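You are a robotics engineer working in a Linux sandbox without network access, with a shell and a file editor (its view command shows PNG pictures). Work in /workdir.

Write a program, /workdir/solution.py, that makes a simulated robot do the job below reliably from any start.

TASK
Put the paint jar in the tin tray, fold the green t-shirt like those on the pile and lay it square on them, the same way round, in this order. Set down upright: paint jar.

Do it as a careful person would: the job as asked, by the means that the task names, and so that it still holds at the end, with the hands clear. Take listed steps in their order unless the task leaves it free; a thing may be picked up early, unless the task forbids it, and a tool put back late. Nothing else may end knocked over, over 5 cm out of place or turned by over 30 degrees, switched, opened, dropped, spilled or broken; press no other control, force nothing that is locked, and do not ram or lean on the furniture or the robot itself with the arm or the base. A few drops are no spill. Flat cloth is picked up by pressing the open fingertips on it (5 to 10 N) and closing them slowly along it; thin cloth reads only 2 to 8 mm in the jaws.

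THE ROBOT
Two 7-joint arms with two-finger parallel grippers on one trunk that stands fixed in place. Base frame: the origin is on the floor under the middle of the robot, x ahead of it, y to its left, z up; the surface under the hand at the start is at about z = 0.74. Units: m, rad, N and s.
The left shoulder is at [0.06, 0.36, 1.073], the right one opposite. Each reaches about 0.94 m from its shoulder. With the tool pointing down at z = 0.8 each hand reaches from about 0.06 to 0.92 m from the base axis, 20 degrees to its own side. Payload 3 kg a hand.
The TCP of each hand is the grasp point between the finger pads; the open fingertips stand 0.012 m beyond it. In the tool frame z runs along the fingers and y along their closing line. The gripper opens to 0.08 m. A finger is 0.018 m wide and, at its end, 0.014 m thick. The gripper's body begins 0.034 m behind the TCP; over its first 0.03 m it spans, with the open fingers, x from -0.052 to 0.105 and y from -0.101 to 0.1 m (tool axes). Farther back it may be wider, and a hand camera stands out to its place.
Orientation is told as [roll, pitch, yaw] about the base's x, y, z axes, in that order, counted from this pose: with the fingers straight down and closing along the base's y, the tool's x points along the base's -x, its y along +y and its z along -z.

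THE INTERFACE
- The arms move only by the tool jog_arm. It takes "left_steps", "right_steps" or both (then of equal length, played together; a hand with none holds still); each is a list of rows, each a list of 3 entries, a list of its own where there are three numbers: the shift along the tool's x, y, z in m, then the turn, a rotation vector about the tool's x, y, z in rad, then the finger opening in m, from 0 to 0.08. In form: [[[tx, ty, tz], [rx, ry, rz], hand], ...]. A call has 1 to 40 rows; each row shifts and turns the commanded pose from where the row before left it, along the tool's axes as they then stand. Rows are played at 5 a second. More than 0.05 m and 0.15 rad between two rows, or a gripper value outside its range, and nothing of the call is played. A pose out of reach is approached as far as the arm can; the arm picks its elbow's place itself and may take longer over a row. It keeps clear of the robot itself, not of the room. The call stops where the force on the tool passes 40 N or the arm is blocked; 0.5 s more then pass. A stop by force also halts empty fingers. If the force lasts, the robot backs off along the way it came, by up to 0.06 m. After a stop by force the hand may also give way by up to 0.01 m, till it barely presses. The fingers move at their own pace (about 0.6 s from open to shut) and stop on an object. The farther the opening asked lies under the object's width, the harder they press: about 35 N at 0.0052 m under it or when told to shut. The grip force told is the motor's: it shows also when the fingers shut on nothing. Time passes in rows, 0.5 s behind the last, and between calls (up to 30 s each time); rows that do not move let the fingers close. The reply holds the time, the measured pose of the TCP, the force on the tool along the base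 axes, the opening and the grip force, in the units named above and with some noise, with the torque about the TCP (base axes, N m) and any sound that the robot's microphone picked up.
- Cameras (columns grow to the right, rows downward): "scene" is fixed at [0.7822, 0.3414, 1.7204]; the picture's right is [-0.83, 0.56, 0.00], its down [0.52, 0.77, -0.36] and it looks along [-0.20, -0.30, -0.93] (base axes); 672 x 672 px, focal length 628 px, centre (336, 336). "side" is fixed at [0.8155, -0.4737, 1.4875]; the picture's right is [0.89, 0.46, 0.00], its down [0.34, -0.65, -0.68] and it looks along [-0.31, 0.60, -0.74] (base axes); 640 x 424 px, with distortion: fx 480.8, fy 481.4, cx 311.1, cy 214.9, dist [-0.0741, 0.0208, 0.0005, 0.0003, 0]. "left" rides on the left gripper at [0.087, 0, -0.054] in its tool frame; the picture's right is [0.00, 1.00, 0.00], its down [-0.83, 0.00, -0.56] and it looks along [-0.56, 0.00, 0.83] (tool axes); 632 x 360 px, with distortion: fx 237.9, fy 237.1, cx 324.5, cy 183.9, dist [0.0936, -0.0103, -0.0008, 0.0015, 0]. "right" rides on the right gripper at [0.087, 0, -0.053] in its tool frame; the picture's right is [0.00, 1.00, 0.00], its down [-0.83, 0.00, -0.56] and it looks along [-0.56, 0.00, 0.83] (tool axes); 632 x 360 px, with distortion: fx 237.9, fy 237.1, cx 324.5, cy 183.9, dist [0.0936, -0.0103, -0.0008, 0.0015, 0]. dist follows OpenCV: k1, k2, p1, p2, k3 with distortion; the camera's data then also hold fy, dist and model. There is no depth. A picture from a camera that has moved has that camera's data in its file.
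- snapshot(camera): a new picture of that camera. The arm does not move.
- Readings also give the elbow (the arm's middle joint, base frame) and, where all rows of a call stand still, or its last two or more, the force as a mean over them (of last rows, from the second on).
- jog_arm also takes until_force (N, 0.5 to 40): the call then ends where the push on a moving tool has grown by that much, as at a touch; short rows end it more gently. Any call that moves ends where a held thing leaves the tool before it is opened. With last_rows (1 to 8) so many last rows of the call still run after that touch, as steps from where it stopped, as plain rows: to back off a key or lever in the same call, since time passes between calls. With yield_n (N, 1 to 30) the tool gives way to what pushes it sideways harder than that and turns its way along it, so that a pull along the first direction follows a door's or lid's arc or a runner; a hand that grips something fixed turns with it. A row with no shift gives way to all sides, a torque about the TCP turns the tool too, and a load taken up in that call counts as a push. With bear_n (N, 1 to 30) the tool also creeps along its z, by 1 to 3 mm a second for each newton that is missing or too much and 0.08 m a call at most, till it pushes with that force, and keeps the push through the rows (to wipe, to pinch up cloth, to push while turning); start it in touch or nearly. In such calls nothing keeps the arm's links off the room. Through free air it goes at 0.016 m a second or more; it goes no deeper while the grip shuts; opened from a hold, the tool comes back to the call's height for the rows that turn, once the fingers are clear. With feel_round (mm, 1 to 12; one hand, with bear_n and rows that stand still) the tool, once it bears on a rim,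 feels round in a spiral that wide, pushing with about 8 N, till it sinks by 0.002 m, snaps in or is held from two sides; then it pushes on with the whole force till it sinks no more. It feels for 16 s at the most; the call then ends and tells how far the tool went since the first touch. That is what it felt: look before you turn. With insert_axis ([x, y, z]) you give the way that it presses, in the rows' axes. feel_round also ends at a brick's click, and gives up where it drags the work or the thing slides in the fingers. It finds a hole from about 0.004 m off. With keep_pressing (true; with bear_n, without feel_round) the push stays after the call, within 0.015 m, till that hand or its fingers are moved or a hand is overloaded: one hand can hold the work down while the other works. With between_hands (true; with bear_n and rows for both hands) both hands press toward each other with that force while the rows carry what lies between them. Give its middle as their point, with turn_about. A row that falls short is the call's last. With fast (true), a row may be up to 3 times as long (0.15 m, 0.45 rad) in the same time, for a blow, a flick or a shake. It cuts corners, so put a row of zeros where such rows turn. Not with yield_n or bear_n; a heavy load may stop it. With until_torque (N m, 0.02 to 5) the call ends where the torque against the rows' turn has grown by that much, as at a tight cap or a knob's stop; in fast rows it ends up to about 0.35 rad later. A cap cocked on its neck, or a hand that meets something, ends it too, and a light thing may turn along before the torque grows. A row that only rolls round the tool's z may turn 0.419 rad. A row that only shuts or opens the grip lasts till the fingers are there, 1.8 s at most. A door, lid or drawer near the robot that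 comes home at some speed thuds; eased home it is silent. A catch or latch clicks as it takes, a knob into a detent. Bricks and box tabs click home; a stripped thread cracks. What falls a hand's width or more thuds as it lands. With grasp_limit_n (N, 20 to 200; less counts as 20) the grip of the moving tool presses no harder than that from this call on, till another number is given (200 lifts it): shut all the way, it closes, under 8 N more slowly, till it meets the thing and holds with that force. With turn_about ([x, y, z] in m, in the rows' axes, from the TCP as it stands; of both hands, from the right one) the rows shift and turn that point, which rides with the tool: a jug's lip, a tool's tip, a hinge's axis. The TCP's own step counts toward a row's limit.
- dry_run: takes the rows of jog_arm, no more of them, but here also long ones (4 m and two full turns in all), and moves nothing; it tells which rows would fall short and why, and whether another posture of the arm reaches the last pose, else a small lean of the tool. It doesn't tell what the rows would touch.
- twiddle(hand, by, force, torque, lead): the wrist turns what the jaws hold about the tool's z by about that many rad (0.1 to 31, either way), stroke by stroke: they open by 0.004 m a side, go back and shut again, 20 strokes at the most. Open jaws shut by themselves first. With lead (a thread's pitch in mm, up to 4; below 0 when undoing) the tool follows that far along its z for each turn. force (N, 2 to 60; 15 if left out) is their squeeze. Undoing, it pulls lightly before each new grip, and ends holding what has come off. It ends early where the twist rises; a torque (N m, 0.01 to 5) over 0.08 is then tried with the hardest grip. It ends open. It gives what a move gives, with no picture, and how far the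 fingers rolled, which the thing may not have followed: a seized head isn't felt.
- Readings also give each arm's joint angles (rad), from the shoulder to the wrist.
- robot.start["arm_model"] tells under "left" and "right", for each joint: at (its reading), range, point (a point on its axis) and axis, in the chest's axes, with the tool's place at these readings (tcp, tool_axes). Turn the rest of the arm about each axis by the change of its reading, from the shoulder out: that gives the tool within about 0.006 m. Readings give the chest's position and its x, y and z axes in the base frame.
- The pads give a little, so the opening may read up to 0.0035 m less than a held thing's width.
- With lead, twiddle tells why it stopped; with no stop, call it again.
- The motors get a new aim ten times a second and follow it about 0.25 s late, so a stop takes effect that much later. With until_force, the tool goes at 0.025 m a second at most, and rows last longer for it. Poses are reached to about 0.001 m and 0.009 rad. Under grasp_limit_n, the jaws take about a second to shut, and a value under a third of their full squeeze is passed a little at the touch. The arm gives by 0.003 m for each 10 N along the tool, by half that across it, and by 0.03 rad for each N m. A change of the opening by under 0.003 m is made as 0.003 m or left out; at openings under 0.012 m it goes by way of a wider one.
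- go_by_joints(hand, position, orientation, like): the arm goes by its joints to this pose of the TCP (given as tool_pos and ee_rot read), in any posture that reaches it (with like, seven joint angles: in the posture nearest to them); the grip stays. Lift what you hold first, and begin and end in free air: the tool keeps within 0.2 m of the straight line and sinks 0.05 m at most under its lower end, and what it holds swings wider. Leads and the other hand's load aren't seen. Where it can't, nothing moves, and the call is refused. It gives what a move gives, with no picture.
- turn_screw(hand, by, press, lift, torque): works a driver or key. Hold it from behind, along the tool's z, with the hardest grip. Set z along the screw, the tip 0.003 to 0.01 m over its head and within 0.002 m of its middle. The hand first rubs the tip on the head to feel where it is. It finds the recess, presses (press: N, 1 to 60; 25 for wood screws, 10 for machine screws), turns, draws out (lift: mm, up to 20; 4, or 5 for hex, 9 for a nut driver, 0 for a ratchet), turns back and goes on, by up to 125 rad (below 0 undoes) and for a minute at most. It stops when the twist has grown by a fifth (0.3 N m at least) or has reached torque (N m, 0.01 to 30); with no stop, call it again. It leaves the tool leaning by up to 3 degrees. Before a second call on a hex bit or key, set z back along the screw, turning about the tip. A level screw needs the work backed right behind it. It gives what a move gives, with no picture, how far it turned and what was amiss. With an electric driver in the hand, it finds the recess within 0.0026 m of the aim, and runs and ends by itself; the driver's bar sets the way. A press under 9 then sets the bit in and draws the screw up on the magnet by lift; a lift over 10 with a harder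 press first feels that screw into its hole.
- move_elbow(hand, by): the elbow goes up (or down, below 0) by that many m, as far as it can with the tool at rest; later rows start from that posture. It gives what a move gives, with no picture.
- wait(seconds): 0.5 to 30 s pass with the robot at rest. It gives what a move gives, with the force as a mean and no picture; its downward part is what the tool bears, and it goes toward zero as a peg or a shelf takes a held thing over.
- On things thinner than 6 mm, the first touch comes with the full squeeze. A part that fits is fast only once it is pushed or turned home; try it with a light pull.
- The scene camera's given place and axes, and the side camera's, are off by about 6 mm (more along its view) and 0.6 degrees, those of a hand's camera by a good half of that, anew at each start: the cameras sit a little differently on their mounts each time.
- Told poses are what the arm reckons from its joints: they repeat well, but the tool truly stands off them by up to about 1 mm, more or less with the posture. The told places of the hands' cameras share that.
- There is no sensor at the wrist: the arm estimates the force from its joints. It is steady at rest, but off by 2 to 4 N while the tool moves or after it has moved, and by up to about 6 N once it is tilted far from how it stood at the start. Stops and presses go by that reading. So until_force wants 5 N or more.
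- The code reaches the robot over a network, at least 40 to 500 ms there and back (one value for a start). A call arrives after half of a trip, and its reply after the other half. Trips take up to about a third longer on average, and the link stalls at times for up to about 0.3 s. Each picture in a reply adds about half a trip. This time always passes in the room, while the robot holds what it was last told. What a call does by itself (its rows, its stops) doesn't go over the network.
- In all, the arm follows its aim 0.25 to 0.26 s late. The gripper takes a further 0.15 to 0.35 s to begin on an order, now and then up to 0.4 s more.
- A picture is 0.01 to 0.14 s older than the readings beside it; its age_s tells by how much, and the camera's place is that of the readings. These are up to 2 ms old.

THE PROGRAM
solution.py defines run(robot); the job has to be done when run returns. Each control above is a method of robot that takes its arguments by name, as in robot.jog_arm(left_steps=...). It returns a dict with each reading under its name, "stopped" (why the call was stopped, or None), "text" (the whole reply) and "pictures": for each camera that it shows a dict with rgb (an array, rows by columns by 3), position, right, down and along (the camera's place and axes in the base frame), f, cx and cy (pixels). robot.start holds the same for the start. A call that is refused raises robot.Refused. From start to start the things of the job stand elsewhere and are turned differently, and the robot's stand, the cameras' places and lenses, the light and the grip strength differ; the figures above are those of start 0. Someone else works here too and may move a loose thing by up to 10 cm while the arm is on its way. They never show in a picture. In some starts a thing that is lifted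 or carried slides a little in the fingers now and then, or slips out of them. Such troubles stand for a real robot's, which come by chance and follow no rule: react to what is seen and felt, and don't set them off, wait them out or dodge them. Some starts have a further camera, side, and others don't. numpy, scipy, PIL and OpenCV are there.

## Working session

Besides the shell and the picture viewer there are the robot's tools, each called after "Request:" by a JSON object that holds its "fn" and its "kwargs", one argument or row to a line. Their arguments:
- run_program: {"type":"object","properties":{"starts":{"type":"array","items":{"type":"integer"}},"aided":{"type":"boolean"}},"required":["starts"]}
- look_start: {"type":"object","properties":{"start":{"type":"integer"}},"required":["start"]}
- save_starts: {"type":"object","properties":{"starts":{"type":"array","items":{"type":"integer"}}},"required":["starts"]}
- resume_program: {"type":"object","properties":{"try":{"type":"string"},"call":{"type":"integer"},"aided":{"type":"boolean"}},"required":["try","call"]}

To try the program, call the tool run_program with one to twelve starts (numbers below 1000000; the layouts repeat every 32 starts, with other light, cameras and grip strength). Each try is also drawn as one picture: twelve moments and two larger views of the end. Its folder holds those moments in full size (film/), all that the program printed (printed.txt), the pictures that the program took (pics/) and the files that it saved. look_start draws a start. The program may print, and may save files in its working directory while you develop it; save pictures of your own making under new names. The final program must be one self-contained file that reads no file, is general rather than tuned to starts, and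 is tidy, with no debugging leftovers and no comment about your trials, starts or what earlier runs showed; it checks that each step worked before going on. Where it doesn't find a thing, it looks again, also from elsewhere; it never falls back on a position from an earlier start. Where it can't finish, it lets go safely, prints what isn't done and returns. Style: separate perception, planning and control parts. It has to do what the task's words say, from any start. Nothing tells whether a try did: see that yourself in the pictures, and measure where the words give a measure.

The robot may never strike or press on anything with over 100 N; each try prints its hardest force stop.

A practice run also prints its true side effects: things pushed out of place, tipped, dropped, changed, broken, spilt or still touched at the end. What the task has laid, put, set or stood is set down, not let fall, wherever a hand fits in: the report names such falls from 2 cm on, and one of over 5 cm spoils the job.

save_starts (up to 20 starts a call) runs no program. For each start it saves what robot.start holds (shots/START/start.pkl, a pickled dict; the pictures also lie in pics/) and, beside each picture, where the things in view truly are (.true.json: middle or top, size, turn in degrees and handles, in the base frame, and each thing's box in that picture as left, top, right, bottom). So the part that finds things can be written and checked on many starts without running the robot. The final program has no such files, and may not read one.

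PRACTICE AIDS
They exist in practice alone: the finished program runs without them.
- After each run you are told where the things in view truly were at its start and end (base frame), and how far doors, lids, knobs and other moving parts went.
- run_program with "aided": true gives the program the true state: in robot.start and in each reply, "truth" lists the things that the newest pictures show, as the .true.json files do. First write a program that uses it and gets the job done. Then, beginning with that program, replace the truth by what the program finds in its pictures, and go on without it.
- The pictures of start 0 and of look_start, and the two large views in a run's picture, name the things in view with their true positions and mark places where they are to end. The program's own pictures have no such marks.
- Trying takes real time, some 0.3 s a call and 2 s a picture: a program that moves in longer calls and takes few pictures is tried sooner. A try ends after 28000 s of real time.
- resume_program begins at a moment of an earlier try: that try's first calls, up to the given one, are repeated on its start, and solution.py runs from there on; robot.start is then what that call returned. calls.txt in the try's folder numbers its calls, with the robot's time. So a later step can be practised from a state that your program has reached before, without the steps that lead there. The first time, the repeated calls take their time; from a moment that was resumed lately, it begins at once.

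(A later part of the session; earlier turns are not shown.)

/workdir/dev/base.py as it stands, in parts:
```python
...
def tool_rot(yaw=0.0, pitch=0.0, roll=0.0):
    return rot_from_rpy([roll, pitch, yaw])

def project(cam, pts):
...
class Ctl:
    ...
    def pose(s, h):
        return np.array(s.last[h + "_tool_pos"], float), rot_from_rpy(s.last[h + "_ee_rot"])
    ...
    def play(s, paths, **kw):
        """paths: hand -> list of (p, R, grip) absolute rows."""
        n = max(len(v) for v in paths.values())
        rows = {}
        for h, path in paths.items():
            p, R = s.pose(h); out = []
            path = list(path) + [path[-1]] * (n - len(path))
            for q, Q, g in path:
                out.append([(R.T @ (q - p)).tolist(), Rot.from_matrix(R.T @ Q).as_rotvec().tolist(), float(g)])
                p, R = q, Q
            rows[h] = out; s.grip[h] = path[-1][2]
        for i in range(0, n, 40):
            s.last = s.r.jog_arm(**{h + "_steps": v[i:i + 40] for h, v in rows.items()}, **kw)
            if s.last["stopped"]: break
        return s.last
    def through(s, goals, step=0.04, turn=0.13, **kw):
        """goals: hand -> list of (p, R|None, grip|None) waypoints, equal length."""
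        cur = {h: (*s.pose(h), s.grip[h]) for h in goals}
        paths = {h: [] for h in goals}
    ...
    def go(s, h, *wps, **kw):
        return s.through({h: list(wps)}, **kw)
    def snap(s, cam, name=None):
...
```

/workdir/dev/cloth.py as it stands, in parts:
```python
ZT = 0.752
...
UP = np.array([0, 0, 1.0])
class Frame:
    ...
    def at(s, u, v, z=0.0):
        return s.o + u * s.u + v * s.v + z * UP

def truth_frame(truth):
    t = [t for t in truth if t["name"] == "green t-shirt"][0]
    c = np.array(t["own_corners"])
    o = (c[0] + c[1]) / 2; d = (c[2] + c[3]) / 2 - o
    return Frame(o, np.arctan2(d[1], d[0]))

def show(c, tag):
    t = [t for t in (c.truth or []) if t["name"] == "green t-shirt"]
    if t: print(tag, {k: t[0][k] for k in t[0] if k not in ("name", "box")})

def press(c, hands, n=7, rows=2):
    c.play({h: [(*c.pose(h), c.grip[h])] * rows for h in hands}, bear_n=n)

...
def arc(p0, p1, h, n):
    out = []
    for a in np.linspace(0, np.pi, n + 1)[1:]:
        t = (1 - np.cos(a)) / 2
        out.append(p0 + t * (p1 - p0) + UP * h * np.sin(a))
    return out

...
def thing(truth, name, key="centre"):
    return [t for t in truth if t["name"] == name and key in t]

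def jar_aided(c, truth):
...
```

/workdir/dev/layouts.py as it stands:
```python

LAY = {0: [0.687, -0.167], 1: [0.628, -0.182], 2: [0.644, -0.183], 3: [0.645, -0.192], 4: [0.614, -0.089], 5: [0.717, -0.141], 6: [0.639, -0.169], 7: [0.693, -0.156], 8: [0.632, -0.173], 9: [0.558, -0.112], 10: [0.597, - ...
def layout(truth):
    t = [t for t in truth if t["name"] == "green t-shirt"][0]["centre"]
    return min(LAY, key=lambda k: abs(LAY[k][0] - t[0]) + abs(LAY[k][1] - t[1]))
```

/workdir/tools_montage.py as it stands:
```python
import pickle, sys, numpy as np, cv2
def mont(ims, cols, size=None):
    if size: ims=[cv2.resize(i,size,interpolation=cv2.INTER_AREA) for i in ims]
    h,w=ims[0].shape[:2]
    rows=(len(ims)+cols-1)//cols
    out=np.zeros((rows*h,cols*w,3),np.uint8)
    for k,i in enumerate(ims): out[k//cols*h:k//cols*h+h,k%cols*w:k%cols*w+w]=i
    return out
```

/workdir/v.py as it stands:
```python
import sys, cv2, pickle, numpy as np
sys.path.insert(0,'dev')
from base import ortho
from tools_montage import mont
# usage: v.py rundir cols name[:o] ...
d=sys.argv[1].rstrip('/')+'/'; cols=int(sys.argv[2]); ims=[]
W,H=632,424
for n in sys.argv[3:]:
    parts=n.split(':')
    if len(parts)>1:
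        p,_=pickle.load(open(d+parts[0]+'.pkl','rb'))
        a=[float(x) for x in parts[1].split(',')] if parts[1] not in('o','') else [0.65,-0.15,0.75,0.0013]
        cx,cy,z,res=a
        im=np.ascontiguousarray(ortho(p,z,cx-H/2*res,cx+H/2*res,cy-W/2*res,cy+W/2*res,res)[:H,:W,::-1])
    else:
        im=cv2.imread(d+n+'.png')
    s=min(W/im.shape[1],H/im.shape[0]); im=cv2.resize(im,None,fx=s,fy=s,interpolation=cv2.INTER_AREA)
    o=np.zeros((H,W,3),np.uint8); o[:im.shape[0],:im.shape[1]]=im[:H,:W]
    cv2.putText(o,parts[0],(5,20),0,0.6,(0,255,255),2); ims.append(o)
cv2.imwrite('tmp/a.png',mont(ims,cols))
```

View /workdir/tmp/a.png

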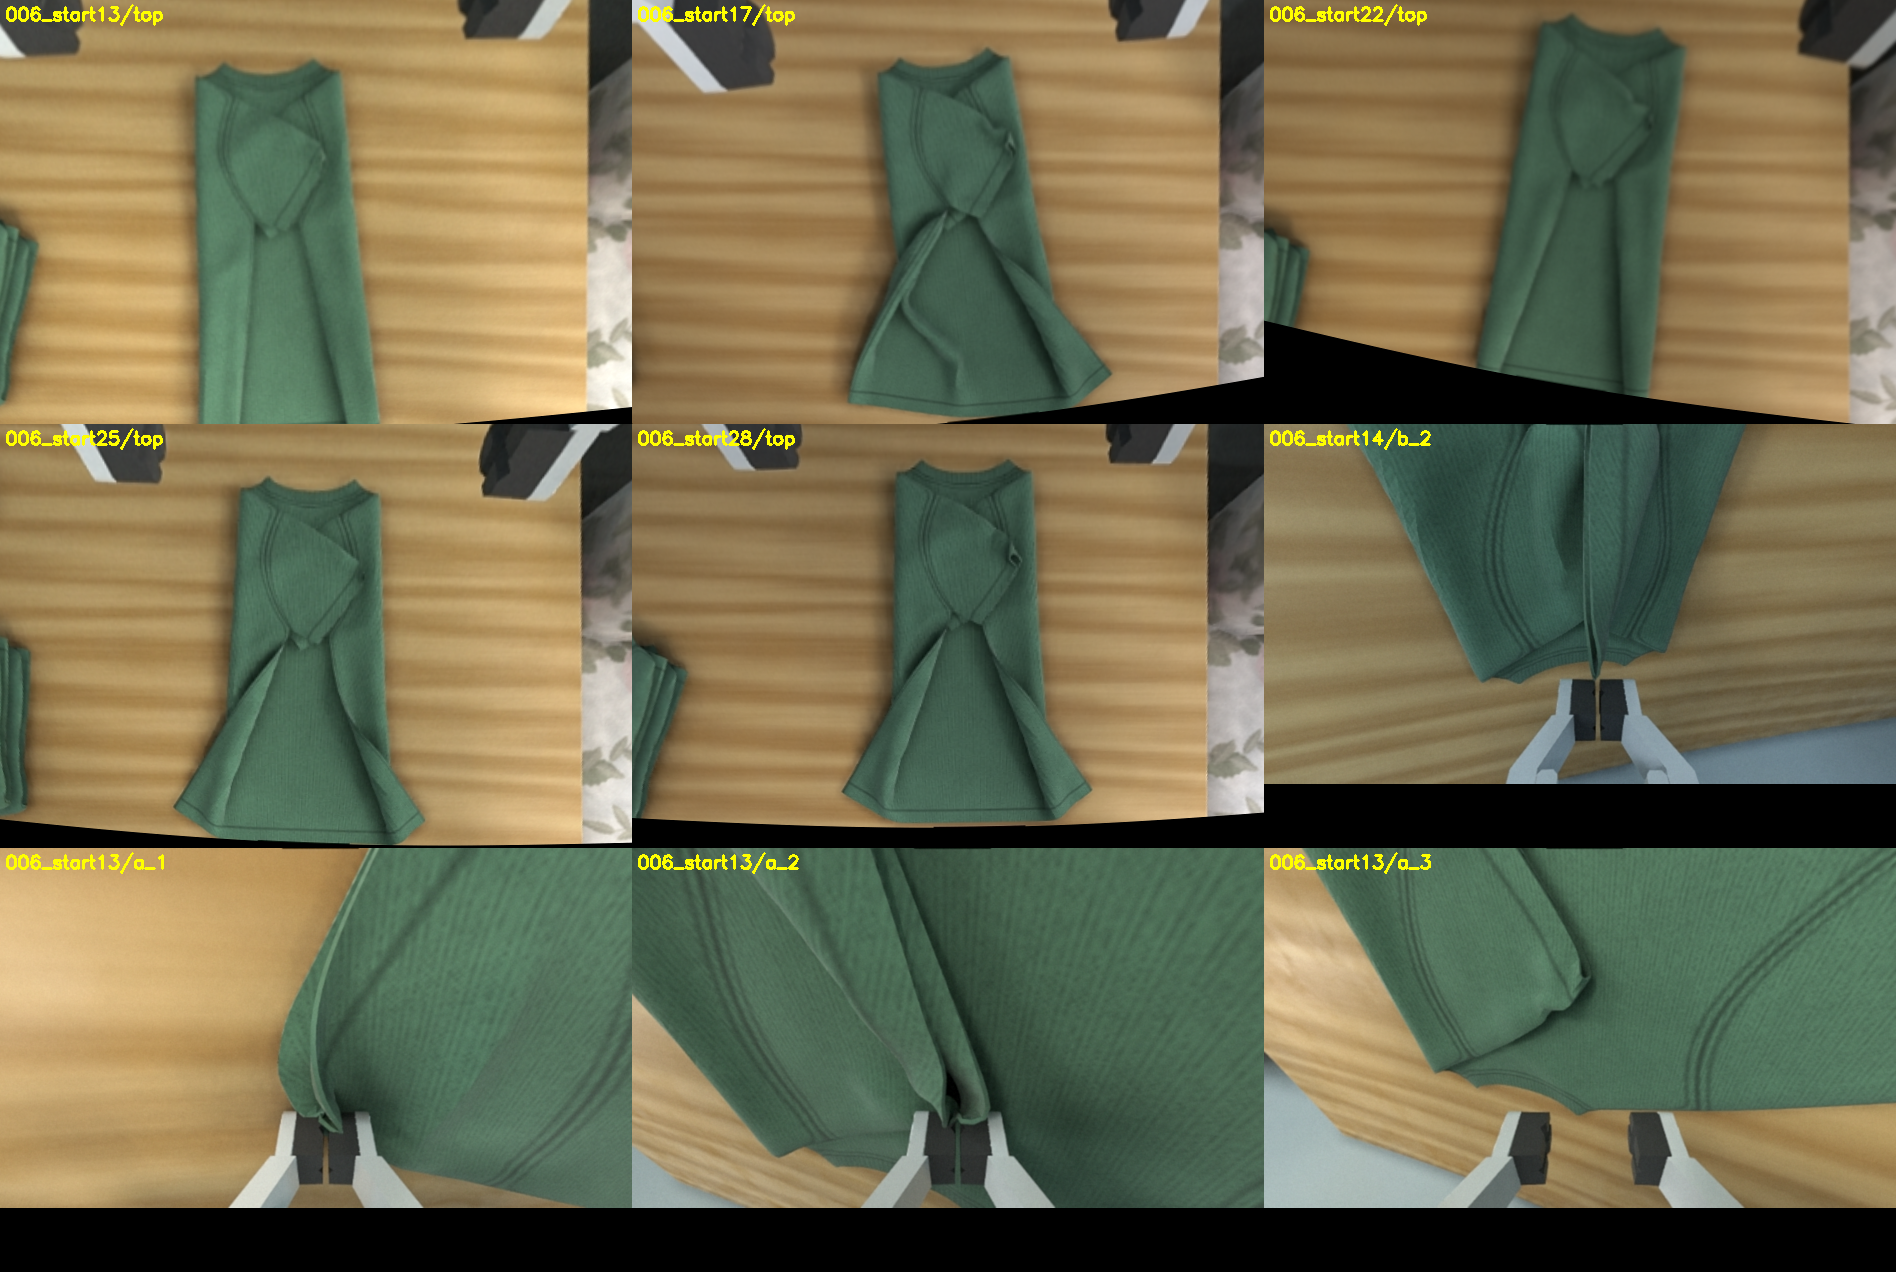

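```bash
cd /workdir; ls runs/006_start14/film runs/006_start14/pics; cat runs/006_start14/pics/*right.json | tail -c 600; python3 -c "
import cv2,glob
from tools_montage import mont
f=sorted(glob.glob('runs/006_start14/film/*.png'))[-3:]
cv2.imwrite('tmp/a.png',mont([cv2.imread(x) for x in f],3,(560,560)))"
```

```text
runs/006_start14/film:
00_0s.png
01_7s.png
02_7s.png
03_14s.png
04_14s.png
05_21s.png
06_21s.png
07_27s.png
08_27s.png
09_32s.png
10_32s.png
11_33s.png

runs/006_start14/pics:
000_left.json
000_left.png
000_right.json
000_right.png
000_scene.json
000_scene.png
000_side.json
000_side.png
010_right.json
010_right.png
013_right.json
013_right.png
015_right.json
015_right.png
020_right.json
020_right.png
023_right.json
023_right.png
0015, 0], "model": "radial", "age_s": 0.036}{"position": [0.5796, 0.1011, 0.8069], "right": [-0.0261, 0.9979, -0.0582], "down": [0.8217, 0.0545, 0.5673], "along": [0.5693, -0.033, -0.8215], "f": 237.9, "cx": 324.5, "cy": 183.9, "fy": 237.1, "dist": [0.0936, -0.0103, -0.0008, 0.0015, 0], "model": "radial", "age_s": 0.048}{"position": [0.5857, -0.151, 0.9008], "right": [-0.0262, 0.9786, 0.2039], "down": [0.8309, -0.0921, 0.5487], "along": [0.5557, 0.1837, -0.8108], "f": 237.9, "cx": 324.5, "cy": 183.9, "fy": 237.1, "dist": [0.0936, -0.0103, -0.0008, 0.0015, 0], "model": "radial", "age_s": 0.046}
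```

View /workdir/tmp/a.png

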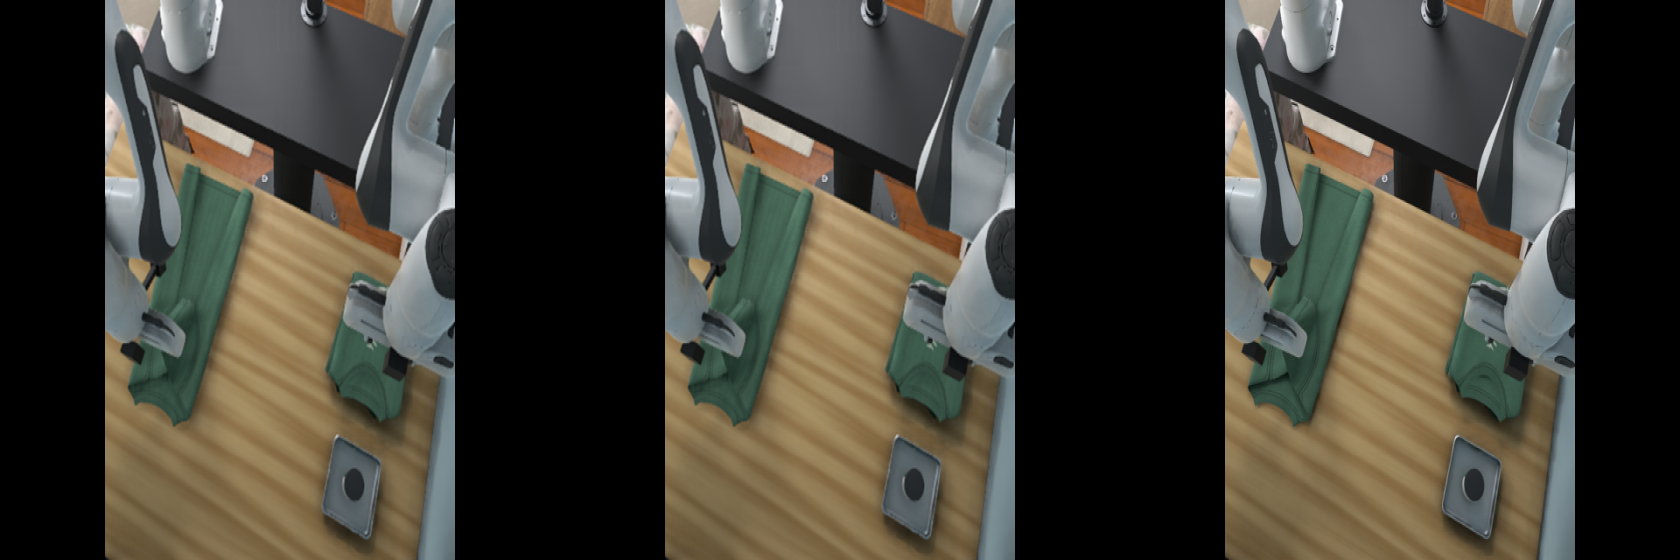

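```bash
cd /workdir; python3 - <<'E'
s=open('dev/base.py').read()
s=s.replace('''            if s.last["stopped"]: break''','''            if s.last["stopped"]:
                print("STOP", s.last["clock"], s.last["stopped"][:110], [(s.last[h + "_tool_pos"], s.last[h + "_ee_rot"], s.last[h + "_joint angles"], s.last[h + "_wrist_force"]) for h in rows])
                break
            for h, path in paths.items():
                if i + 40 >= n and "bear_n" not in kw and np.linalg.norm(s.pose(h)[0] - path[-1][0]) > 0.005: print("SHORT", h, s.last["clock"], s.pose(h)[0], path[-1][0], s.last[h + "_joint angles"])''')
open('dev/base.py','w').write(s)
E
cat > dev/e5.py <<'E'

def shut(c, h, shift, mode):
    p, R = c.pose(h); w = c.grip[h]
    if mode == 0:      # one jump
        c.play({h: [(p + shift * t, R, 0.0) for t in (0.1, 0.6, 1.0, 1.0)]}, bear_n=7)
    elif mode == 1:    # limit
        c.play({h: [(p + shift * t, R, 0.0) for t in (0.05, 0.3, 0.6, 0.85, 1.0, 1.0)]}, bear_n=7, grasp_limit_n=60)
    elif mode == 2:    # steps, then a jump in its own call
        c.play({h: [(p + shift * t, R, x) for t, x in ((0.15, (w + 0.016) / 2), (0.4, 0.016), (0.55, 0.016))]}, bear_n=7)
        q, R = c.pose(h); e = p + shift; e[2] = q[2]
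        c.play({h: [(q + (e - q) * t, R, 0.0) for t in (0.3, 1.0, 1.0)]}, bear_n=7)

def fold(c, h, F, sgn, tag, uc, ve, depth=0.026, roll0=0.06, roll1=0.25, hend=0.014, vf=0.092, hk=0.7, du=0.0, n=12, gap=0.006, mode=0):
    inward = -sgn * F.v
    R0_ = tool_rot(F.yaw)
    tilt = lambda a: Rot.from_rotvec(F.u * sgn * a).as_matrix()
    Ra = tilt(-roll0) @ R0_; Rb = tilt(roll1) @ R0_
    vc = ve - depth; w = depth + gap
    p = F.at(uc, sgn * (vc + w / 2), ZT + 0.005)
    c.go(h, (p + 0.05 * UP, Ra, w), (p,))
    press(c, [h], rows=4)
    f = c.last[h + "_wrist_force"][2]
    shut(c, h, inward * w / 2, mode)
    print(tag, "press", f, "closed", c.last[h + "_width"], c.last[h + "_finger_force"], end=" ")
    p0, _ = c.pose(h)
    r = vc - vf
    p1 = F.at(uc + du, sgn * (vf - r), ZT + hend)
    pts = arc(p0, p1, hk * r, n)
    Rs = [tilt(-roll0 + (roll0 + roll1) * t) @ R0_ for t in np.linspace(0, 1, n + 1)[1:]]
    c.play({h: [(q, Q, 0.0) for q, Q in zip(pts, Rs)]})
    print("arc", c.last[h + "_width"], c.last[h + "_finger_force"])
    c.snap(h, tag + "_2")
    p1, Rb = c.pose(h)
    c.play({h: [(p1 + inward * 0.015 * t, Rb, 0.03) for t in (0.05, 0.1, 0.4, 1.0)] + [(p1 + inward * (0.015 + z / 2) + UP * z, Rb, 0.03) for z in (0.01, 0.03, 0.06)]})

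def top(c, F, tag):
    c.go("right", (F.at(0.16, 0, 1.12), tool_rot(F.yaw, 0.25), 0.08)); c.snap("right", tag)

VAR = {13: ({}, {}, 0), 14: ({}, dict(vf=0.1), 1), 17: (dict(vf=0.085), dict(vf=0.1), 2), 22: (dict(hk=0.4), dict(hk=0.55, vf=0.1), 0),
       25: (dict(hk=0.9), dict(hend=0.04, vf=0.105), 1), 28: (dict(du=0.01), dict(vf=0.1, du=0.01), 2),
       31: (dict(uc=0.05), dict(vf=0.1, hend=0.025), 0), 9: (dict(uc=0.09), dict(vf=0.1, depth=0.02), 1)}
def run(robot):
    c = Ctl(robot); truth = robot.start["truth"]
    F = truth_frame(truth); v = VAR[layout(truth)]; print(v)
    jar_aided(c, truth)
    for sgn, t in ((-1, "a"), (1, "b")):
        fold(c, "right", F, sgn, t + "h", **{**dict(uc=0.018, ve=0.1665, n=8, mode=v[2]), **v[0]})
        if sgn < 0: top(c, F, t + "top")
        k = {**dict(uc=0.35, ve=0.2525, mode=v[2], hend=0.016), **v[1]}; k["hend"] += 0.006 * (sgn > 0)
        fold(c, "right", F, sgn, t + "s", **k)
    top(c, F, "top"); show(c, "end")
    print("real", time.time() - c.t0, c.last["clock"])
E
cat dev/base.py dev/cloth.py dev/layouts.py dev/e5.py > solution.py
```

```text
(no output)
```

Request:
{"fn": "run_program", "kwargs": {
  "starts": [13,14,17,22,25,28,31,9],
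  "aided": true
}}

```text
start 13: the program ran to its end; ended at 62 s after 32 calls; force stops 0; side effects: none; picture: runs/007_start13/film.png
truly, at the start (base frame, m): paint jar middle [0.626, 0.203, 0.764], turned -127.0 degrees; tin tray top [0.683, 0.376, 0.744], turned -113.0 degrees; green t-shirt middle [0.494, -0.108, 0.742], its own corners (two of the hem, then the upper outer ends) [[0.27, -0.284, 0.742], [0.256, 0.049, 0.742], [0.598, 0.149, 0.743], [0.619, -0.355, 0.743]], the middle of its top edge [0.697, -0.099, 0.742], 100% lying open; folded green t-shirt middle [0.427, 0.287, 0.771], turned -96.0 degrees; tin tray middle [0.683, 0.376, 0.75], turned -113.0 degrees; folded green t-shirt middle [0.424, 0.273, 0.75], turned -99.0 degrees
truly, at the end (base frame, m): paint jar middle [0.684, 0.375, 0.768], turned -127.0 degrees; tin tray top [0.683, 0.376, 0.744], turned -113.0 degrees; green t-shirt middle [0.48, -0.107, 0.745], its own corners (two of the hem, then the upper outer ends) [[0.275, -0.145, 0.753], [0.272, -0.062, 0.756], [0.565, 0.132, 0.741], [0.575, -0.347, 0.741]], the middle of its top edge [0.682, -0.103, 0.742], 86% lying open; folded green t-shirt middle [0.427, 0.287, 0.771], turned -96.0 degrees; tin tray middle [0.683, 0.376, 0.75], turned -113.0 degrees; folded green t-shirt middle [0.424, 0.273, 0.75], turned -99.0 degrees
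({}, {}, 0)
ah press 8.4 closed 0.0029 41.4 arc 0.0029 41.0
as press 7.8 closed 0.0 31.4 arc 0.0 31.9
bh press 6.4 closed 0.0017 40.8 STOP 43.8 stopped in row 8 (right hand): the held thing left the tool; the commanded pose is now the measured one [([0.2748, -0.0709, 0.7741], [0.206, 0.014, 0.049], [0.281, 0.396, 0.283, 2.684, -1.443, -0.08, 1.937], [-1.0, 1.2, 0.1])]
arc 0.0 31.9
STOP 48.0 stopped in row 7 (right hand): the arm was blocked (arm near the robot's body); the commanded pose is now the  [([0.2758, -0.1061, 0.8144], [0.202, 0.011, 0.047], [-0.393, 0.197, 0.993, 2.964, -0.524, -0.03, 1.061], [-2.0, 0.4, 1.0])]
bs press 7.8 closed 0.0 31.5 arc 0.0 32.0
end {'centre': [0.48, -0.107, 0.745], 'corners': [[0.697, -0.049, 0.742], [0.553, 0.137, 0.742], [0.261, -0.202, 0.742], [0.564, -0.353, 0.742]], 'top_z': 0.773, 'own_corners': [[0.275, -0.145, 0.753], [0.272, -0.062, 0.756], [0.565, 0.132, 0.741], [0.575, -0.347, 0.741]], 'lies_open': 0.86, 'neck': [0.682, -0.103, 0.742]}
real 218.74289345741272 62.1

start 14: the program ran to its end; ended at 69 s after 32 calls; force stops 0; side effects: none; picture: runs/007_start14/film.png
truly, at the start (base frame, m): paint jar middle [0.68, 0.15, 0.764], turned -93.0 degrees; tin tray top [0.707, 0.37, 0.744], turned -91.0 degrees; green t-shirt middle [0.554, -0.136, 0.742], its own corners (two of the hem, then the upper outer ends) [[0.327, -0.308, 0.742], [0.318, 0.025, 0.742], [0.662, 0.119, 0.743], [0.676, -0.385, 0.743]], the middle of its top edge [0.757, -0.131, 0.742], 100% lying open; folded green t-shirt middle [0.483, 0.363, 0.771], turned -93.0 degrees; folded green t-shirt middle [0.481, 0.351, 0.75], turned -96.0 degrees; tin tray middle [0.707, 0.37, 0.75], turned -91.0 degrees
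truly, at the end (base frame, m): paint jar middle [0.707, 0.37, 0.768], turned -93.0 degrees; tin tray top [0.707, 0.37, 0.744], turned -91.0 degrees; green t-shirt middle [0.535, -0.133, 0.745], its own corners (two of the hem, then the upper outer ends) [[0.318, -0.189, 0.76], [0.302, -0.027, 0.751], [0.612, 0.107, 0.741], [0.637, -0.367, 0.742]], the middle of its top edge [0.74, -0.124, 0.742], 87% lying open; folded green t-shirt middle [0.483, 0.363, 0.771], turned -93.0 degrees; folded green t-shirt middle [0.481, 0.351, 0.75], turned -96.0 degrees; tin tray middle [0.707, 0.37, 0.75], turned -91.0 degrees
({}, {'vf': 0.1}, 1)
ah press 9.9 closed 0.0042 20.6 arc 0.0042 20.8
as press 7.4 closed 0.0 16.8 arc 0.0 16.2
bh press 6.6 closed 0.0016 20.4 arc 0.0016 22.3
SHORT right 55.5 [0.6037 0.0582 0.8117] [0.66644775 0.10951034 0.757     ] [2.857, -1.721, -1.557, 1.55, -1.723, 1.576, 1.241]
bs press 0.3 closed 0.0 16.5 arc 0.0 16.3
end {'centre': [0.535, -0.133, 0.745], 'corners': [[0.752, -0.068, 0.742], [0.601, 0.112, 0.742], [0.318, -0.239, 0.752], [0.626, -0.373, 0.743]], 'top_z': 0.768, 'own_corners': [[0.318, -0.189, 0.76], [0.302, -0.027, 0.751], [0.612, 0.107, 0.741], [0.637, -0.367, 0.742]], 'lies_open': 0.87, 'neck': [0.74, -0.124, 0.742]}
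real 311.39990067481995 68.7

start 17: the program crashed; ended at 60 s after 32 calls; force stops 0; side effects: none; picture: runs/007_start17/film.png
truly, at the start (base frame, m): paint jar middle [0.619, 0.181, 0.764], turned 31.0 degrees; tin tray top [0.654, 0.335, 0.744], turned -89.0 degrees; green t-shirt middle [0.51, -0.17, 0.742], its own corners (two of the hem, then the upper outer ends) [[0.3, -0.363, 0.742], [0.26, -0.033, 0.742], [0.594, 0.094, 0.743], [0.654, -0.407, 0.743]], the middle of its top edge [0.711, -0.146, 0.742], 100% lying open; folded green t-shirt middle [0.418, 0.343, 0.771], turned -77.0 degrees; folded green t-shirt middle [0.42, 0.341, 0.75], turned -79.0 degrees; tin tray middle [0.654, 0.335, 0.75], turned -89.0 degrees
truly, at the end (base frame, m): paint jar middle [0.653, 0.334, 0.768], turned 32.0 degrees; tin tray top [0.654, 0.335, 0.744], turned -89.0 degrees; green t-shirt middle [0.496, -0.174, 0.745], its own corners (two of the hem, then the upper outer ends) [[0.282, -0.231, 0.758], [0.275, -0.171, 0.756], [0.539, 0.059, 0.742], [0.608, -0.392, 0.742]], the middle of its top edge [0.7, -0.144, 0.742], 78% lying open; folded green t-shirt middle [0.418, 0.343, 0.771], turned -77.0 degrees; tin tray middle [0.654, 0.335, 0.75], turned -89.0 degrees; folded green t-shirt middle [0.42, 0.341, 0.75], turned -79.0 degrees
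({'vf': 0.085}, {'vf': 0.1}, 2)
ah press 5.6 closed 0.0038 40.3 arc 0.0035 39.6
as press 6.3 closed 0.0 33.8 arc 0.0 34.4
bh press 7.2 closed 0.0022 44.2 arc 0.0022 44.1
SHORT right 55.6 [ 0.325  -0.1851  0.8215] [0.59843604 0.08467426 0.757     ] [1.148, 0.405, -0.934, 2.663, -1.873, -0.567, 2.08]
bs press 1.8 closed 0.0 32.9 Traceback (most recent call last):
  File "<frozen runpy>", line 203, in _run_module_as_main
  File "<frozen runpy>", line 88, in _run_code
  File "solution.py", line 208, in run
    fold(c, "right", F, sgn, t + "s", **k)
    ~~~~^^^^^^^^^^^^^^^^^^^^^^^^^^^^^^^^^^
  File "solution.py", line 188, in fold
    c.play({h: [(q, Q, 0.0) for q, Q in zip(pts, Rs)]})
    ~~~~~~^^^^^^^^^^^^^^^^^^^^^^^^^^^^^^^^^^^^^^^^^^^^^
  File "solution.py", line 57, in play
    s.last = s.r.jog_arm(**{h + "_steps": v[i:i + 40] for h, v in rows.items()}, **kw)
             ~~~~~~~~~~~^^^^^^^^^^^^^^^^^^^^^^^^^^^^^^^^^^^^^^^^^^^^^^^^^^^^^^^^^^^^^^
    return self._answer()
           ~~~~~~~~~~~~^^
Refused: row 1 steps farther than a row can; nothing moved

start 22: the program ran to its end; ended at 68 s after 32 calls; force stops 0; side effects: none; picture: runs/007_start22/film.png
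truly, at the start (base frame, m): paint jar middle [0.78, 0.175, 0.764], turned -163.0 degrees; tin tray top [0.663, 0.377, 0.744], turned -60.0 degrees; green t-shirt middle [0.55, -0.16, 0.742], its own corners (two of the hem, then the upper outer ends) [[0.294, -0.286, 0.742], [0.349, 0.043, 0.742], [0.705, 0.07, 0.743], [0.621, -0.428, 0.743]], the middle of its top edge [0.75, -0.194, 0.742], 100% lying open; folded green t-shirt middle [0.418, 0.286, 0.771], turned -95.0 degrees; folded green t-shirt middle [0.416, 0.273, 0.75], turned -97.0 degrees; tin tray middle [0.663, 0.377, 0.75], turned -60.0 degrees
truly, at the end (base frame, m): paint jar middle [0.661, 0.377, 0.768], turned -164.0 degrees; tin tray top [0.663, 0.377, 0.744], turned -60.0 degrees; green t-shirt middle [0.534, -0.16, 0.745], its own corners (two of the hem, then the upper outer ends) [[0.317, -0.165, 0.756], [0.331, -0.079, 0.752], [0.647, 0.053, 0.742], [0.584, -0.409, 0.742]], the middle of its top edge [0.735, -0.191, 0.742], 82% lying open; folded green t-shirt middle [0.418, 0.286, 0.771], turned -95.0 degrees; tin tray middle [0.663, 0.377, 0.75], turned -60.0 degrees; folded green t-shirt middle [0.416, 0.273, 0.75], turned -97.0 degrees
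({'hk': 0.4}, {'hk': 0.55, 'vf': 0.1}, 0)
ah press 8.4 closed 0.0035 38.1 arc 0.0034 38.2
as press 7.4 closed 0.0 29.4 arc 0.0 29.4
bh press 8.3 closed 0.0023 38.2 arc 0.0023 38.0
bs press 6.1 closed 0.0 28.1 arc 0.0 27.9
end {'centre': [0.534, -0.16, 0.745], 'corners': [[0.761, -0.14, 0.742], [0.636, 0.058, 0.742], [0.302, -0.217, 0.743], [0.572, -0.412, 0.743]], 'top_z': 0.771, 'own_corners': [[0.317, -0.165, 0.756], [0.331, -0.079, 0.752], [0.647, 0.053, 0.742], [0.584, -0.409, 0.742]], 'lies_open': 0.82, 'neck': [0.735, -0.191, 0.742]}
real 232.22680974006653 67.2

start 25: the program ran to its end; ended at 75 s after 32 calls; force stops 0; side effects: none; picture: runs/007_start25/film.png
truly, at the start (base frame, m): paint jar middle [0.701, 0.183, 0.764], turned 18.0 degrees; tin tray top [0.723, 0.324, 0.744], turned -75.0 degrees; green t-shirt middle [0.511, -0.137, 0.742], its own corners (two of the hem, then the upper outer ends) [[0.273, -0.295, 0.742], [0.286, 0.038, 0.742], [0.636, 0.11, 0.743], [0.616, -0.394, 0.743]], the middle of its top edge [0.714, -0.145, 0.742], 100% lying open; folded green t-shirt middle [0.431, 0.298, 0.771], turned -86.0 degrees; folded green t-shirt middle [0.433, 0.292, 0.75], turned -88.0 degrees; tin tray middle [0.723, 0.324, 0.75], turned -75.0 degrees
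truly, at the end (base frame, m): paint jar middle [0.723, 0.323, 0.768], turned 19.0 degrees; tin tray top [0.723, 0.324, 0.744], turned -75.0 degrees; green t-shirt middle [0.506, -0.12, 0.746], its own corners (two of the hem, then the upper outer ends) [[0.267, -0.195, 0.746], [0.294, -0.089, 0.757], [0.611, 0.085, 0.742], [0.606, -0.094, 0.754]], the middle of its top edge [0.709, -0.158, 0.742], 70% lying open; folded green t-shirt middle [0.431, 0.298, 0.771], turned -86.0 degrees; folded green t-shirt middle [0.433, 0.292, 0.75], turned -88.0 degrees; tin tray middle [0.723, 0.324, 0.75], turned -75.0 degrees
({'hk': 0.9}, {'hend': 0.04, 'vf': 0.105}, 1)
SHORT right 14.9 [ 0.295  -0.2854  0.8087] [ 0.29139357 -0.28558212  0.757     ] [-0.841, -0.642, 1.644, 3.032, 1.573, 0.675, -0.681]
ah press 0.5 closed 0.0 25.2 arc 0.0 25.0
as press 7.1 closed 0.0029 4.3 arc 0.0025 3.6
bh press 7.4 closed 0.0022 32.0 arc 0.0022 32.4
bs press 6.5 closed 0.0 25.4 arc 0.0 24.8
end {'centre': [0.506, -0.12, 0.746], 'corners': [[0.611, 0.085, 0.742], [0.287, -0.031, 0.751], [0.268, -0.228, 0.753], [0.699, -0.24, 0.744]], 'top_z': 0.766, 'own_corners': [[0.267, -0.195, 0.746], [0.294, -0.089, 0.757], [0.611, 0.085, 0.742], [0.606, -0.094, 0.754]], 'lies_open': 0.7, 'neck': [0.709, -0.158, 0.742]}
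real 282.6543219089508 74.2

start 28: the program ran to its end; ended at 71 s after 36 calls; force stops 0; side effects: none; picture: runs/007_start28/film.png
truly, at the start (base frame, m): paint jar middle [0.674, 0.169, 0.764], turned 141.0 degrees; tin tray top [0.675, 0.388, 0.744], turned -114.0 degrees; green t-shirt middle [0.529, -0.177, 0.742], its own corners (two of the hem, then the upper outer ends) [[0.3, -0.347, 0.742], [0.295, -0.014, 0.742], [0.64, 0.077, 0.743], [0.648, -0.428, 0.743]], the middle of its top edge [0.732, -0.174, 0.742], 100% lying open; folded green t-shirt middle [0.43, 0.283, 0.771], turned -102.0 degrees; folded green t-shirt middle [0.427, 0.272, 0.75], turned -105.0 degrees; tin tray middle [0.675, 0.388, 0.75], turned -114.0 degrees
truly, at the end (base frame, m): paint jar middle [0.676, 0.388, 0.768], turned 141.0 degrees; tin tray top [0.675, 0.388, 0.744], turned -114.0 degrees; green t-shirt middle [0.522, -0.176, 0.745], its own corners (two of the hem, then the upper outer ends) [[0.312, -0.219, 0.759], [0.308, -0.131, 0.753], [0.609, 0.066, 0.741], [0.621, -0.415, 0.742]], the middle of its top edge [0.725, -0.171, 0.742], 86% lying open; folded green t-shirt middle [0.43, 0.283, 0.771], turned -102.0 degrees; tin tray middle [0.675, 0.388, 0.75], turned -114.0 degrees; folded green t-shirt middle [0.427, 0.272, 0.75], turned -105.0 degrees
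({'du': 0.01}, {'vf': 0.1, 'du': 0.01}, 2)
ah press 2.6 closed 0.0041 35.0 arc 0.0037 34.2
as press 8.1 closed 0.0 26.3 arc 0.0 25.4
bh press 7.3 closed 0.0019 34.8 arc 0.0015 34.9
bs press 5.9 closed 0.0 27.4 arc 0.0 26.9
end {'centre': [0.522, -0.176, 0.745], 'corners': [[0.739, -0.116, 0.742], [0.598, 0.072, 0.742], [0.299, -0.268, 0.744], [0.61, -0.421, 0.743]], 'top_z': 0.767, 'own_corners': [[0.312, -0.219, 0.759], [0.308, -0.131, 0.753], [0.609, 0.066, 0.741], [0.621, -0.415, 0.742]], 'lies_open': 0.86, 'neck': [0.725, -0.171, 0.742]}
real 311.30519437789917 71.1

start 31: the program ran to its end; ended at 59 s after 32 calls; force stops 0; side effects: none; picture: runs/007_start31/film.png
truly, at the start (base frame, m): paint jar middle [0.769, 0.119, 0.764], turned 55.0 degrees; tin tray top [0.719, 0.353, 0.744], turned -125.0 degrees; green t-shirt middle [0.55, -0.159, 0.742], its own corners (two of the hem, then the upper outer ends) [[0.341, -0.353, 0.742], [0.3, -0.023, 0.742], [0.633, 0.105, 0.743], [0.695, -0.396, 0.743]], the middle of its top edge [0.751, -0.134, 0.742], 100% lying open; folded green t-shirt middle [0.419, 0.309, 0.771], turned -93.0 degrees; folded green t-shirt middle [0.417, 0.298, 0.75], turned -96.0 degrees; tin tray middle [0.719, 0.353, 0.75], turned -125.0 degrees
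truly, at the end (base frame, m): paint jar middle [0.719, 0.352, 0.768], turned 55.0 degrees; tin tray top [0.719, 0.353, 0.744], turned -125.0 degrees; green t-shirt middle [0.537, -0.161, 0.745], its own corners (two of the hem, then the upper outer ends) [[0.325, -0.213, 0.758], [0.32, -0.157, 0.758], [0.583, 0.075, 0.742], [0.649, -0.38, 0.742]], the middle of its top edge [0.742, -0.133, 0.742], 79% lying open; folded green t-shirt middle [0.419, 0.309, 0.771], turned -93.0 degrees; folded green t-shirt middle [0.417, 0.298, 0.75], turned -96.0 degrees; tin tray middle [0.719, 0.353, 0.75], turned -125.0 degrees
({'uc': 0.05}, {'vf': 0.1, 'hend': 0.025}, 0)
ah press 4.8 closed 0.0036 34.2 arc 0.0036 34.4
as press 7.5 closed 0.0 24.6 arc 0.0 24.5
bh press 6.9 closed 0.0021 34.3 arc 0.0021 33.9
SHORT right 48.2 [0.599  0.0557 0.8078] [0.63807484 0.09564145 0.757     ] [2.859, -1.71, -1.573, 1.555, -1.712, 1.585, 1.148]
bs press 1.6 closed 0.0 26.3 arc 0.0 26.0
end {'centre': [0.537, -0.161, 0.745], 'corners': [[0.749, -0.076, 0.742], [0.571, 0.078, 0.743], [0.327, -0.276, 0.752], [0.638, -0.387, 0.743]], 'top_z': 0.767, 'own_corners': [[0.325, -0.213, 0.758], [0.32, -0.157, 0.758], [0.583, 0.075, 0.742], [0.649, -0.38, 0.742]], 'lies_open': 0.79, 'neck': [0.742, -0.133, 0.742]}
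real 212.28307032585144 58.9

start 9: the program ran to its end; ended at 73 s after 32 calls; force stops 0; side effects: none; picture: runs/007_start9/film.png
truly, at the start (base frame, m): paint jar middle [0.743, 0.203, 0.764], turned -86.0 degrees; tin tray top [0.742, 0.406, 0.744], turned -95.0 degrees; green t-shirt middle [0.558, -0.112, 0.742], its own corners (two of the hem, then the upper outer ends) [[0.351, -0.308, 0.742], [0.307, 0.022, 0.742], [0.639, 0.153, 0.743], [0.705, -0.347, 0.743]], the middle of its top edge [0.759, -0.085, 0.742], 100% lying open; folded green t-shirt middle [0.484, 0.356, 0.771], turned -79.0 degrees; folded green t-shirt middle [0.486, 0.354, 0.75], turned -82.0 degrees; tin tray middle [0.742, 0.406, 0.75], turned -95.0 degrees
truly, at the end (base frame, m): paint jar middle [0.743, 0.405, 0.768], turned -86.0 degrees; tin tray top [0.742, 0.406, 0.744], turned -95.0 degrees; green t-shirt middle [0.547, -0.098, 0.744], its own corners (two of the hem, then the upper outer ends) [[0.338, -0.153, 0.754], [0.3, 0.02, 0.742], [0.631, 0.149, 0.742], [0.656, -0.328, 0.742]], the middle of its top edge [0.746, -0.079, 0.742], 91% lying open; folded green t-shirt middle [0.484, 0.356, 0.771], turned -79.0 degrees; folded green t-shirt middle [0.486, 0.354, 0.75], turned -82.0 degrees; tin tray middle [0.742, 0.406, 0.75], turned -95.0 degrees
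({'uc': 0.09}, {'vf': 0.1, 'depth': 0.02}, 1)
ah press 7.1 closed 0.0035 31.1 arc 0.0035 30.6
as press 7.8 closed 0.0 22.5 arc 0.0 22.2
bh press 7.7 closed 0.0 24.0 arc 0.0 24.1
bs press 5.8 closed 0.0 24.3 arc 0.0 24.2
end {'centre': [0.547, -0.098, 0.744], 'corners': [[0.767, -0.132, 0.742], [0.623, 0.158, 0.744], [0.3, 0.02, 0.742], [0.341, -0.226, 0.746]], 'top_z': 0.768, 'own_corners': [[0.338, -0.153, 0.754], [0.3, 0.02, 0.742], [0.631, 0.149, 0.742], [0.656, -0.328, 0.742]], 'lies_open': 0.91, 'neck': [0.746, -0.079, 0.742]}
real 282.1496949195862 72.3
```

```bash
cd /workdir; O=0.52,-0.15,0.745,0.0014; python3 v.py runs 4 007_start13/atop:$O 007_start22/atop:$O 007_start28/atop:$O 007_start9/atop:$O 007_start31/atop:$O 007_start22/top:$O 007_start28/top:$O 007_start17/atop:$O;  python3 -c "
import cv2; im=cv2.imread('tmp/a.png'); cv2.imwrite('tmp/a.png',cv2.resize(im,None,fx=0.7,fy=0.7,interpolation=cv2.INTER_AREA))"
```

```text
(no output)
```

View /workdir/tmp/a.png

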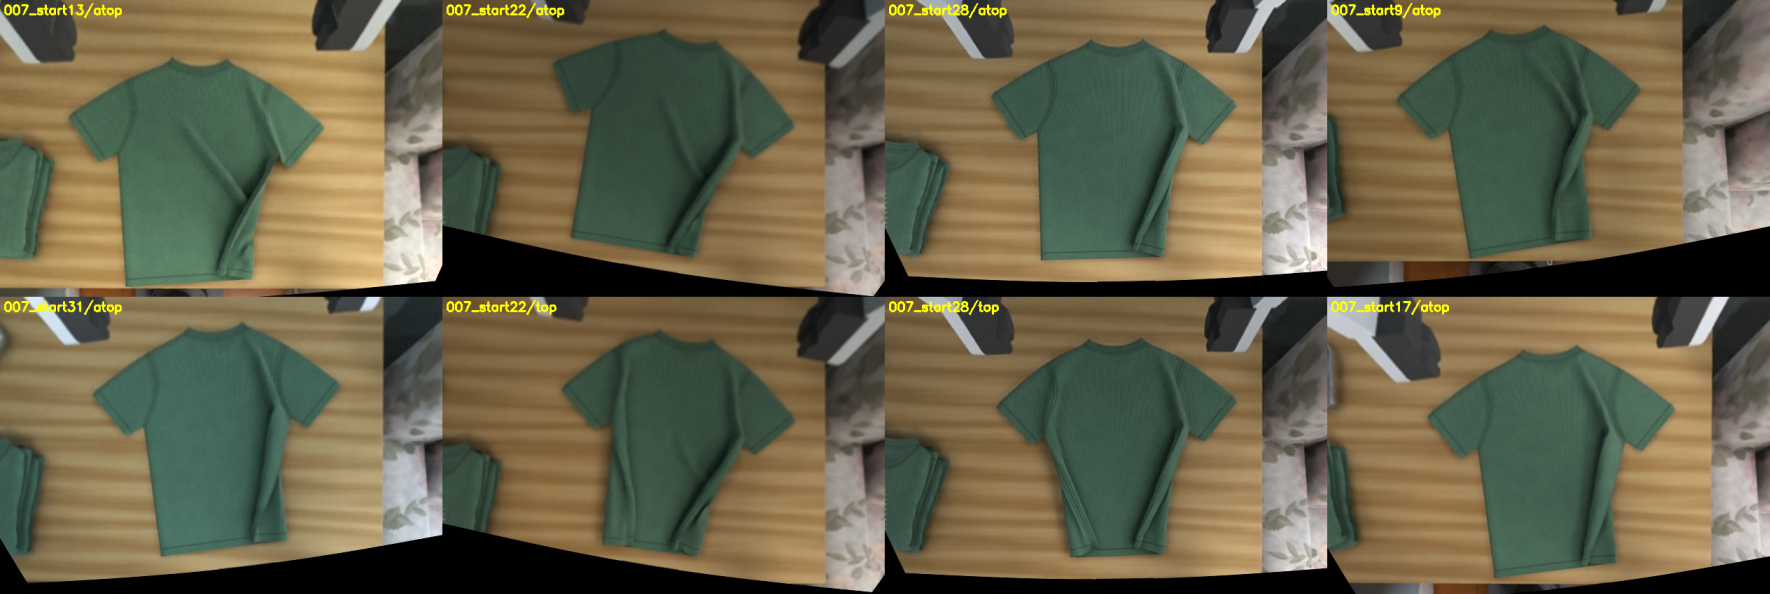

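```bash
cd /workdir; cat > dev/e6.py <<'E'

def shut(c, h, shift):
    p, R = c.pose(h)
    c.play({h: [(p + shift * t, R, 0.0) for t in (0.1, 0.6, 1.0, 1.0)]}, bear_n=7)

def fold(c, h, F, sgn, tag, uc=0.35, ve=0.2525, depth=0.024, roll0=0.06, roll1=0.15, hend=0.014, vf=0.095, hk=0.6, du=0.0, bu=0.0, n=12, gap=0.006, skew=1.0):
    inward = -sgn * F.v
    R0_ = tool_rot(F.yaw)
    tilt = lambda a: Rot.from_rotvec(F.u * sgn * a).as_matrix()
    Ra = tilt(-roll0) @ R0_
    vc = ve - depth; w = depth + gap
    p = F.at(uc, sgn * (vc + w / 2), ZT + 0.005)
    c.go(h, (p + 0.05 * UP, Ra, w), (p,))
    press(c, [h], rows=3)
    shut(c, h, inward * w / 2)
    w0 = c.last[h + "_width"]
    p0, _ = c.pose(h)
    r = vc - vf
    p1 = F.at(uc + du, sgn * (vf - r), ZT + hend + 0.005 * (sgn > 0))
    pts = []
    for a in np.linspace(0, np.pi, n + 1)[1:]:
        t = (1 - np.cos(a)) / 2
        b = np.sqrt(max(0, 1 - (2 * t ** skew - 1) ** 2))
        pts.append(p0 + t * (p1 - p0) + UP * hk * r * b + F.u * bu * b)
    Rs = [tilt(-roll0 + (roll0 + roll1) * t) @ R0_ for t in np.linspace(0, 1, n + 1)[1:]]
    c.play({h: [(q, Q, 0.0) for q, Q in zip(pts, Rs)]})
    w1 = c.last[h + "_width"]
    p1, Rb = c.pose(h)
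    c.play({h: [(p1 + inward * 0.015 * t, Rb, 0.03) for t in (0.05, 0.1, 0.4, 1.0)] + [(p1 + inward * (0.015 + z / 2) + UP * z, Rb, 0.03) for z in (0.01, 0.03, 0.06)]})
    return w0, w1

def top(c, F, tag):
    c.go("right", (F.at(0.18, 0, 1.14), tool_rot(F.yaw, 0.35), 0.08)); c.snap("right", tag)

VAR = {13: (dict(hk=0.25), dict(hk=0.4)), 14: (dict(du=0.02), dict(du=0.04)), 17: (dict(du=-0.02), dict(bu=-0.04)), 22: (dict(bu=0.03), dict(bu=-0.02, du=0.02)),
       25: (dict(hk=0.25, du=0.02), dict(hk=0.4, du=0.03)), 28: (dict(uc=0.335, ve=0.247, hk=0.8, depth=0.028, roll0=0, roll1=0), dict(uc=0.30, ve=0.229, hk=0.8)),
       31: (dict(uc=0.30, ve=0.229, hk=0.4), dict(uc=0.32, ve=0.24, hk=0.6)), 9: (dict(hk=0.8, skew=0.5), dict(hk=0.8, skew=1.8)),
       10: (dict(n=24), dict(n=9)), 20: (dict(hk=0.8, hend=0.006), dict(hk=0.9, bu=-0.04)), 21: (dict(), dict(hk=0.4, bu=-0.03)), 30: (dict(hk=0.8, du=0.03, bu=-0.03), dict(hk=0.25, bu=0.03))}
def run(robot):
    c = Ctl(robot); truth = robot.start["truth"]
    F = truth_frame(truth); v = VAR[layout(truth)]
    jar_aided(c, truth)
    ws = [fold(c, "right", F, sgn, t, **k) for sgn, t, k in ((-1, "a", v[0]), (1, "b", v[1]))]
    top(c, F, "top")
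    pickle.dump((F.o, F.yaw, v), open("frame.pkl", "wb"))
    oc = np.array(thing(c.truth, "green t-shirt")[0]["own_corners"]) - F.o
    for i, j, k in ((0, 3, 0), (1, 2, 1)):
        print(v[k], ws[k], "H %.3f %.3f" % (oc[i] @ F.u, oc[i] @ F.v), "T %.3f %.3f" % (oc[j] @ F.u, oc[j] @ F.v))
E
cat > vf.py <<'E'
import sys, cv2, pickle, numpy as np, glob
sys.path.insert(0,'dev')
from base import project
from tools_montage import mont
# vf.py run name  : shirt-frame views
ims=[]; res=0.0014
for d in sorted(glob.glob(f'runs/{sys.argv[1]}_*')):
  for name in sys.argv[2].split(','):
    try:
        p,_=pickle.load(open(f'{d}/{name}.pkl','rb')); o,yaw=pickle.load(open(d+'/frame.pkl','rb'))[:2]
    except Exception as e: continue
    U,V=np.meshgrid(np.arange(0.49,-0.04,-res),np.arange(0.2,-0.2,-res),indexing='ij')
    P=np.stack([o[0]+U*np.cos(yaw)-V*np.sin(yaw),o[1]+U*np.sin(yaw)+V*np.cos(yaw),0*U+0.748],-1)
    uv=np.nan_to_num(project(p,P),nan=-9).astype(np.float32)
    im=np.ascontiguousarray(cv2.remap(p['rgb'],uv[...,0],uv[...,1],cv2.INTER_CUBIC)[...,::-1])
    im=np.clip(im*(130/np.median(im[...,1]))**0.8,0,255).astype(np.uint8)
    for v in (-0.095,0.095):
        x=int((0.2-v)/res)
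        for y in range(0,im.shape[0],12): im[y:y+3,x]=(0,0,255)
    cv2.putText(im,d.split('start')[-1]+' '+name,(3,15),0,0.5,(0,255,255),2); ims.append(im)
cv2.imwrite('tmp/a.png',mont(ims,min(6,len(ims))))
E
cat dev/base.py dev/cloth.py dev/layouts.py dev/e6.py > solution.py
```

```text
(no output)
```

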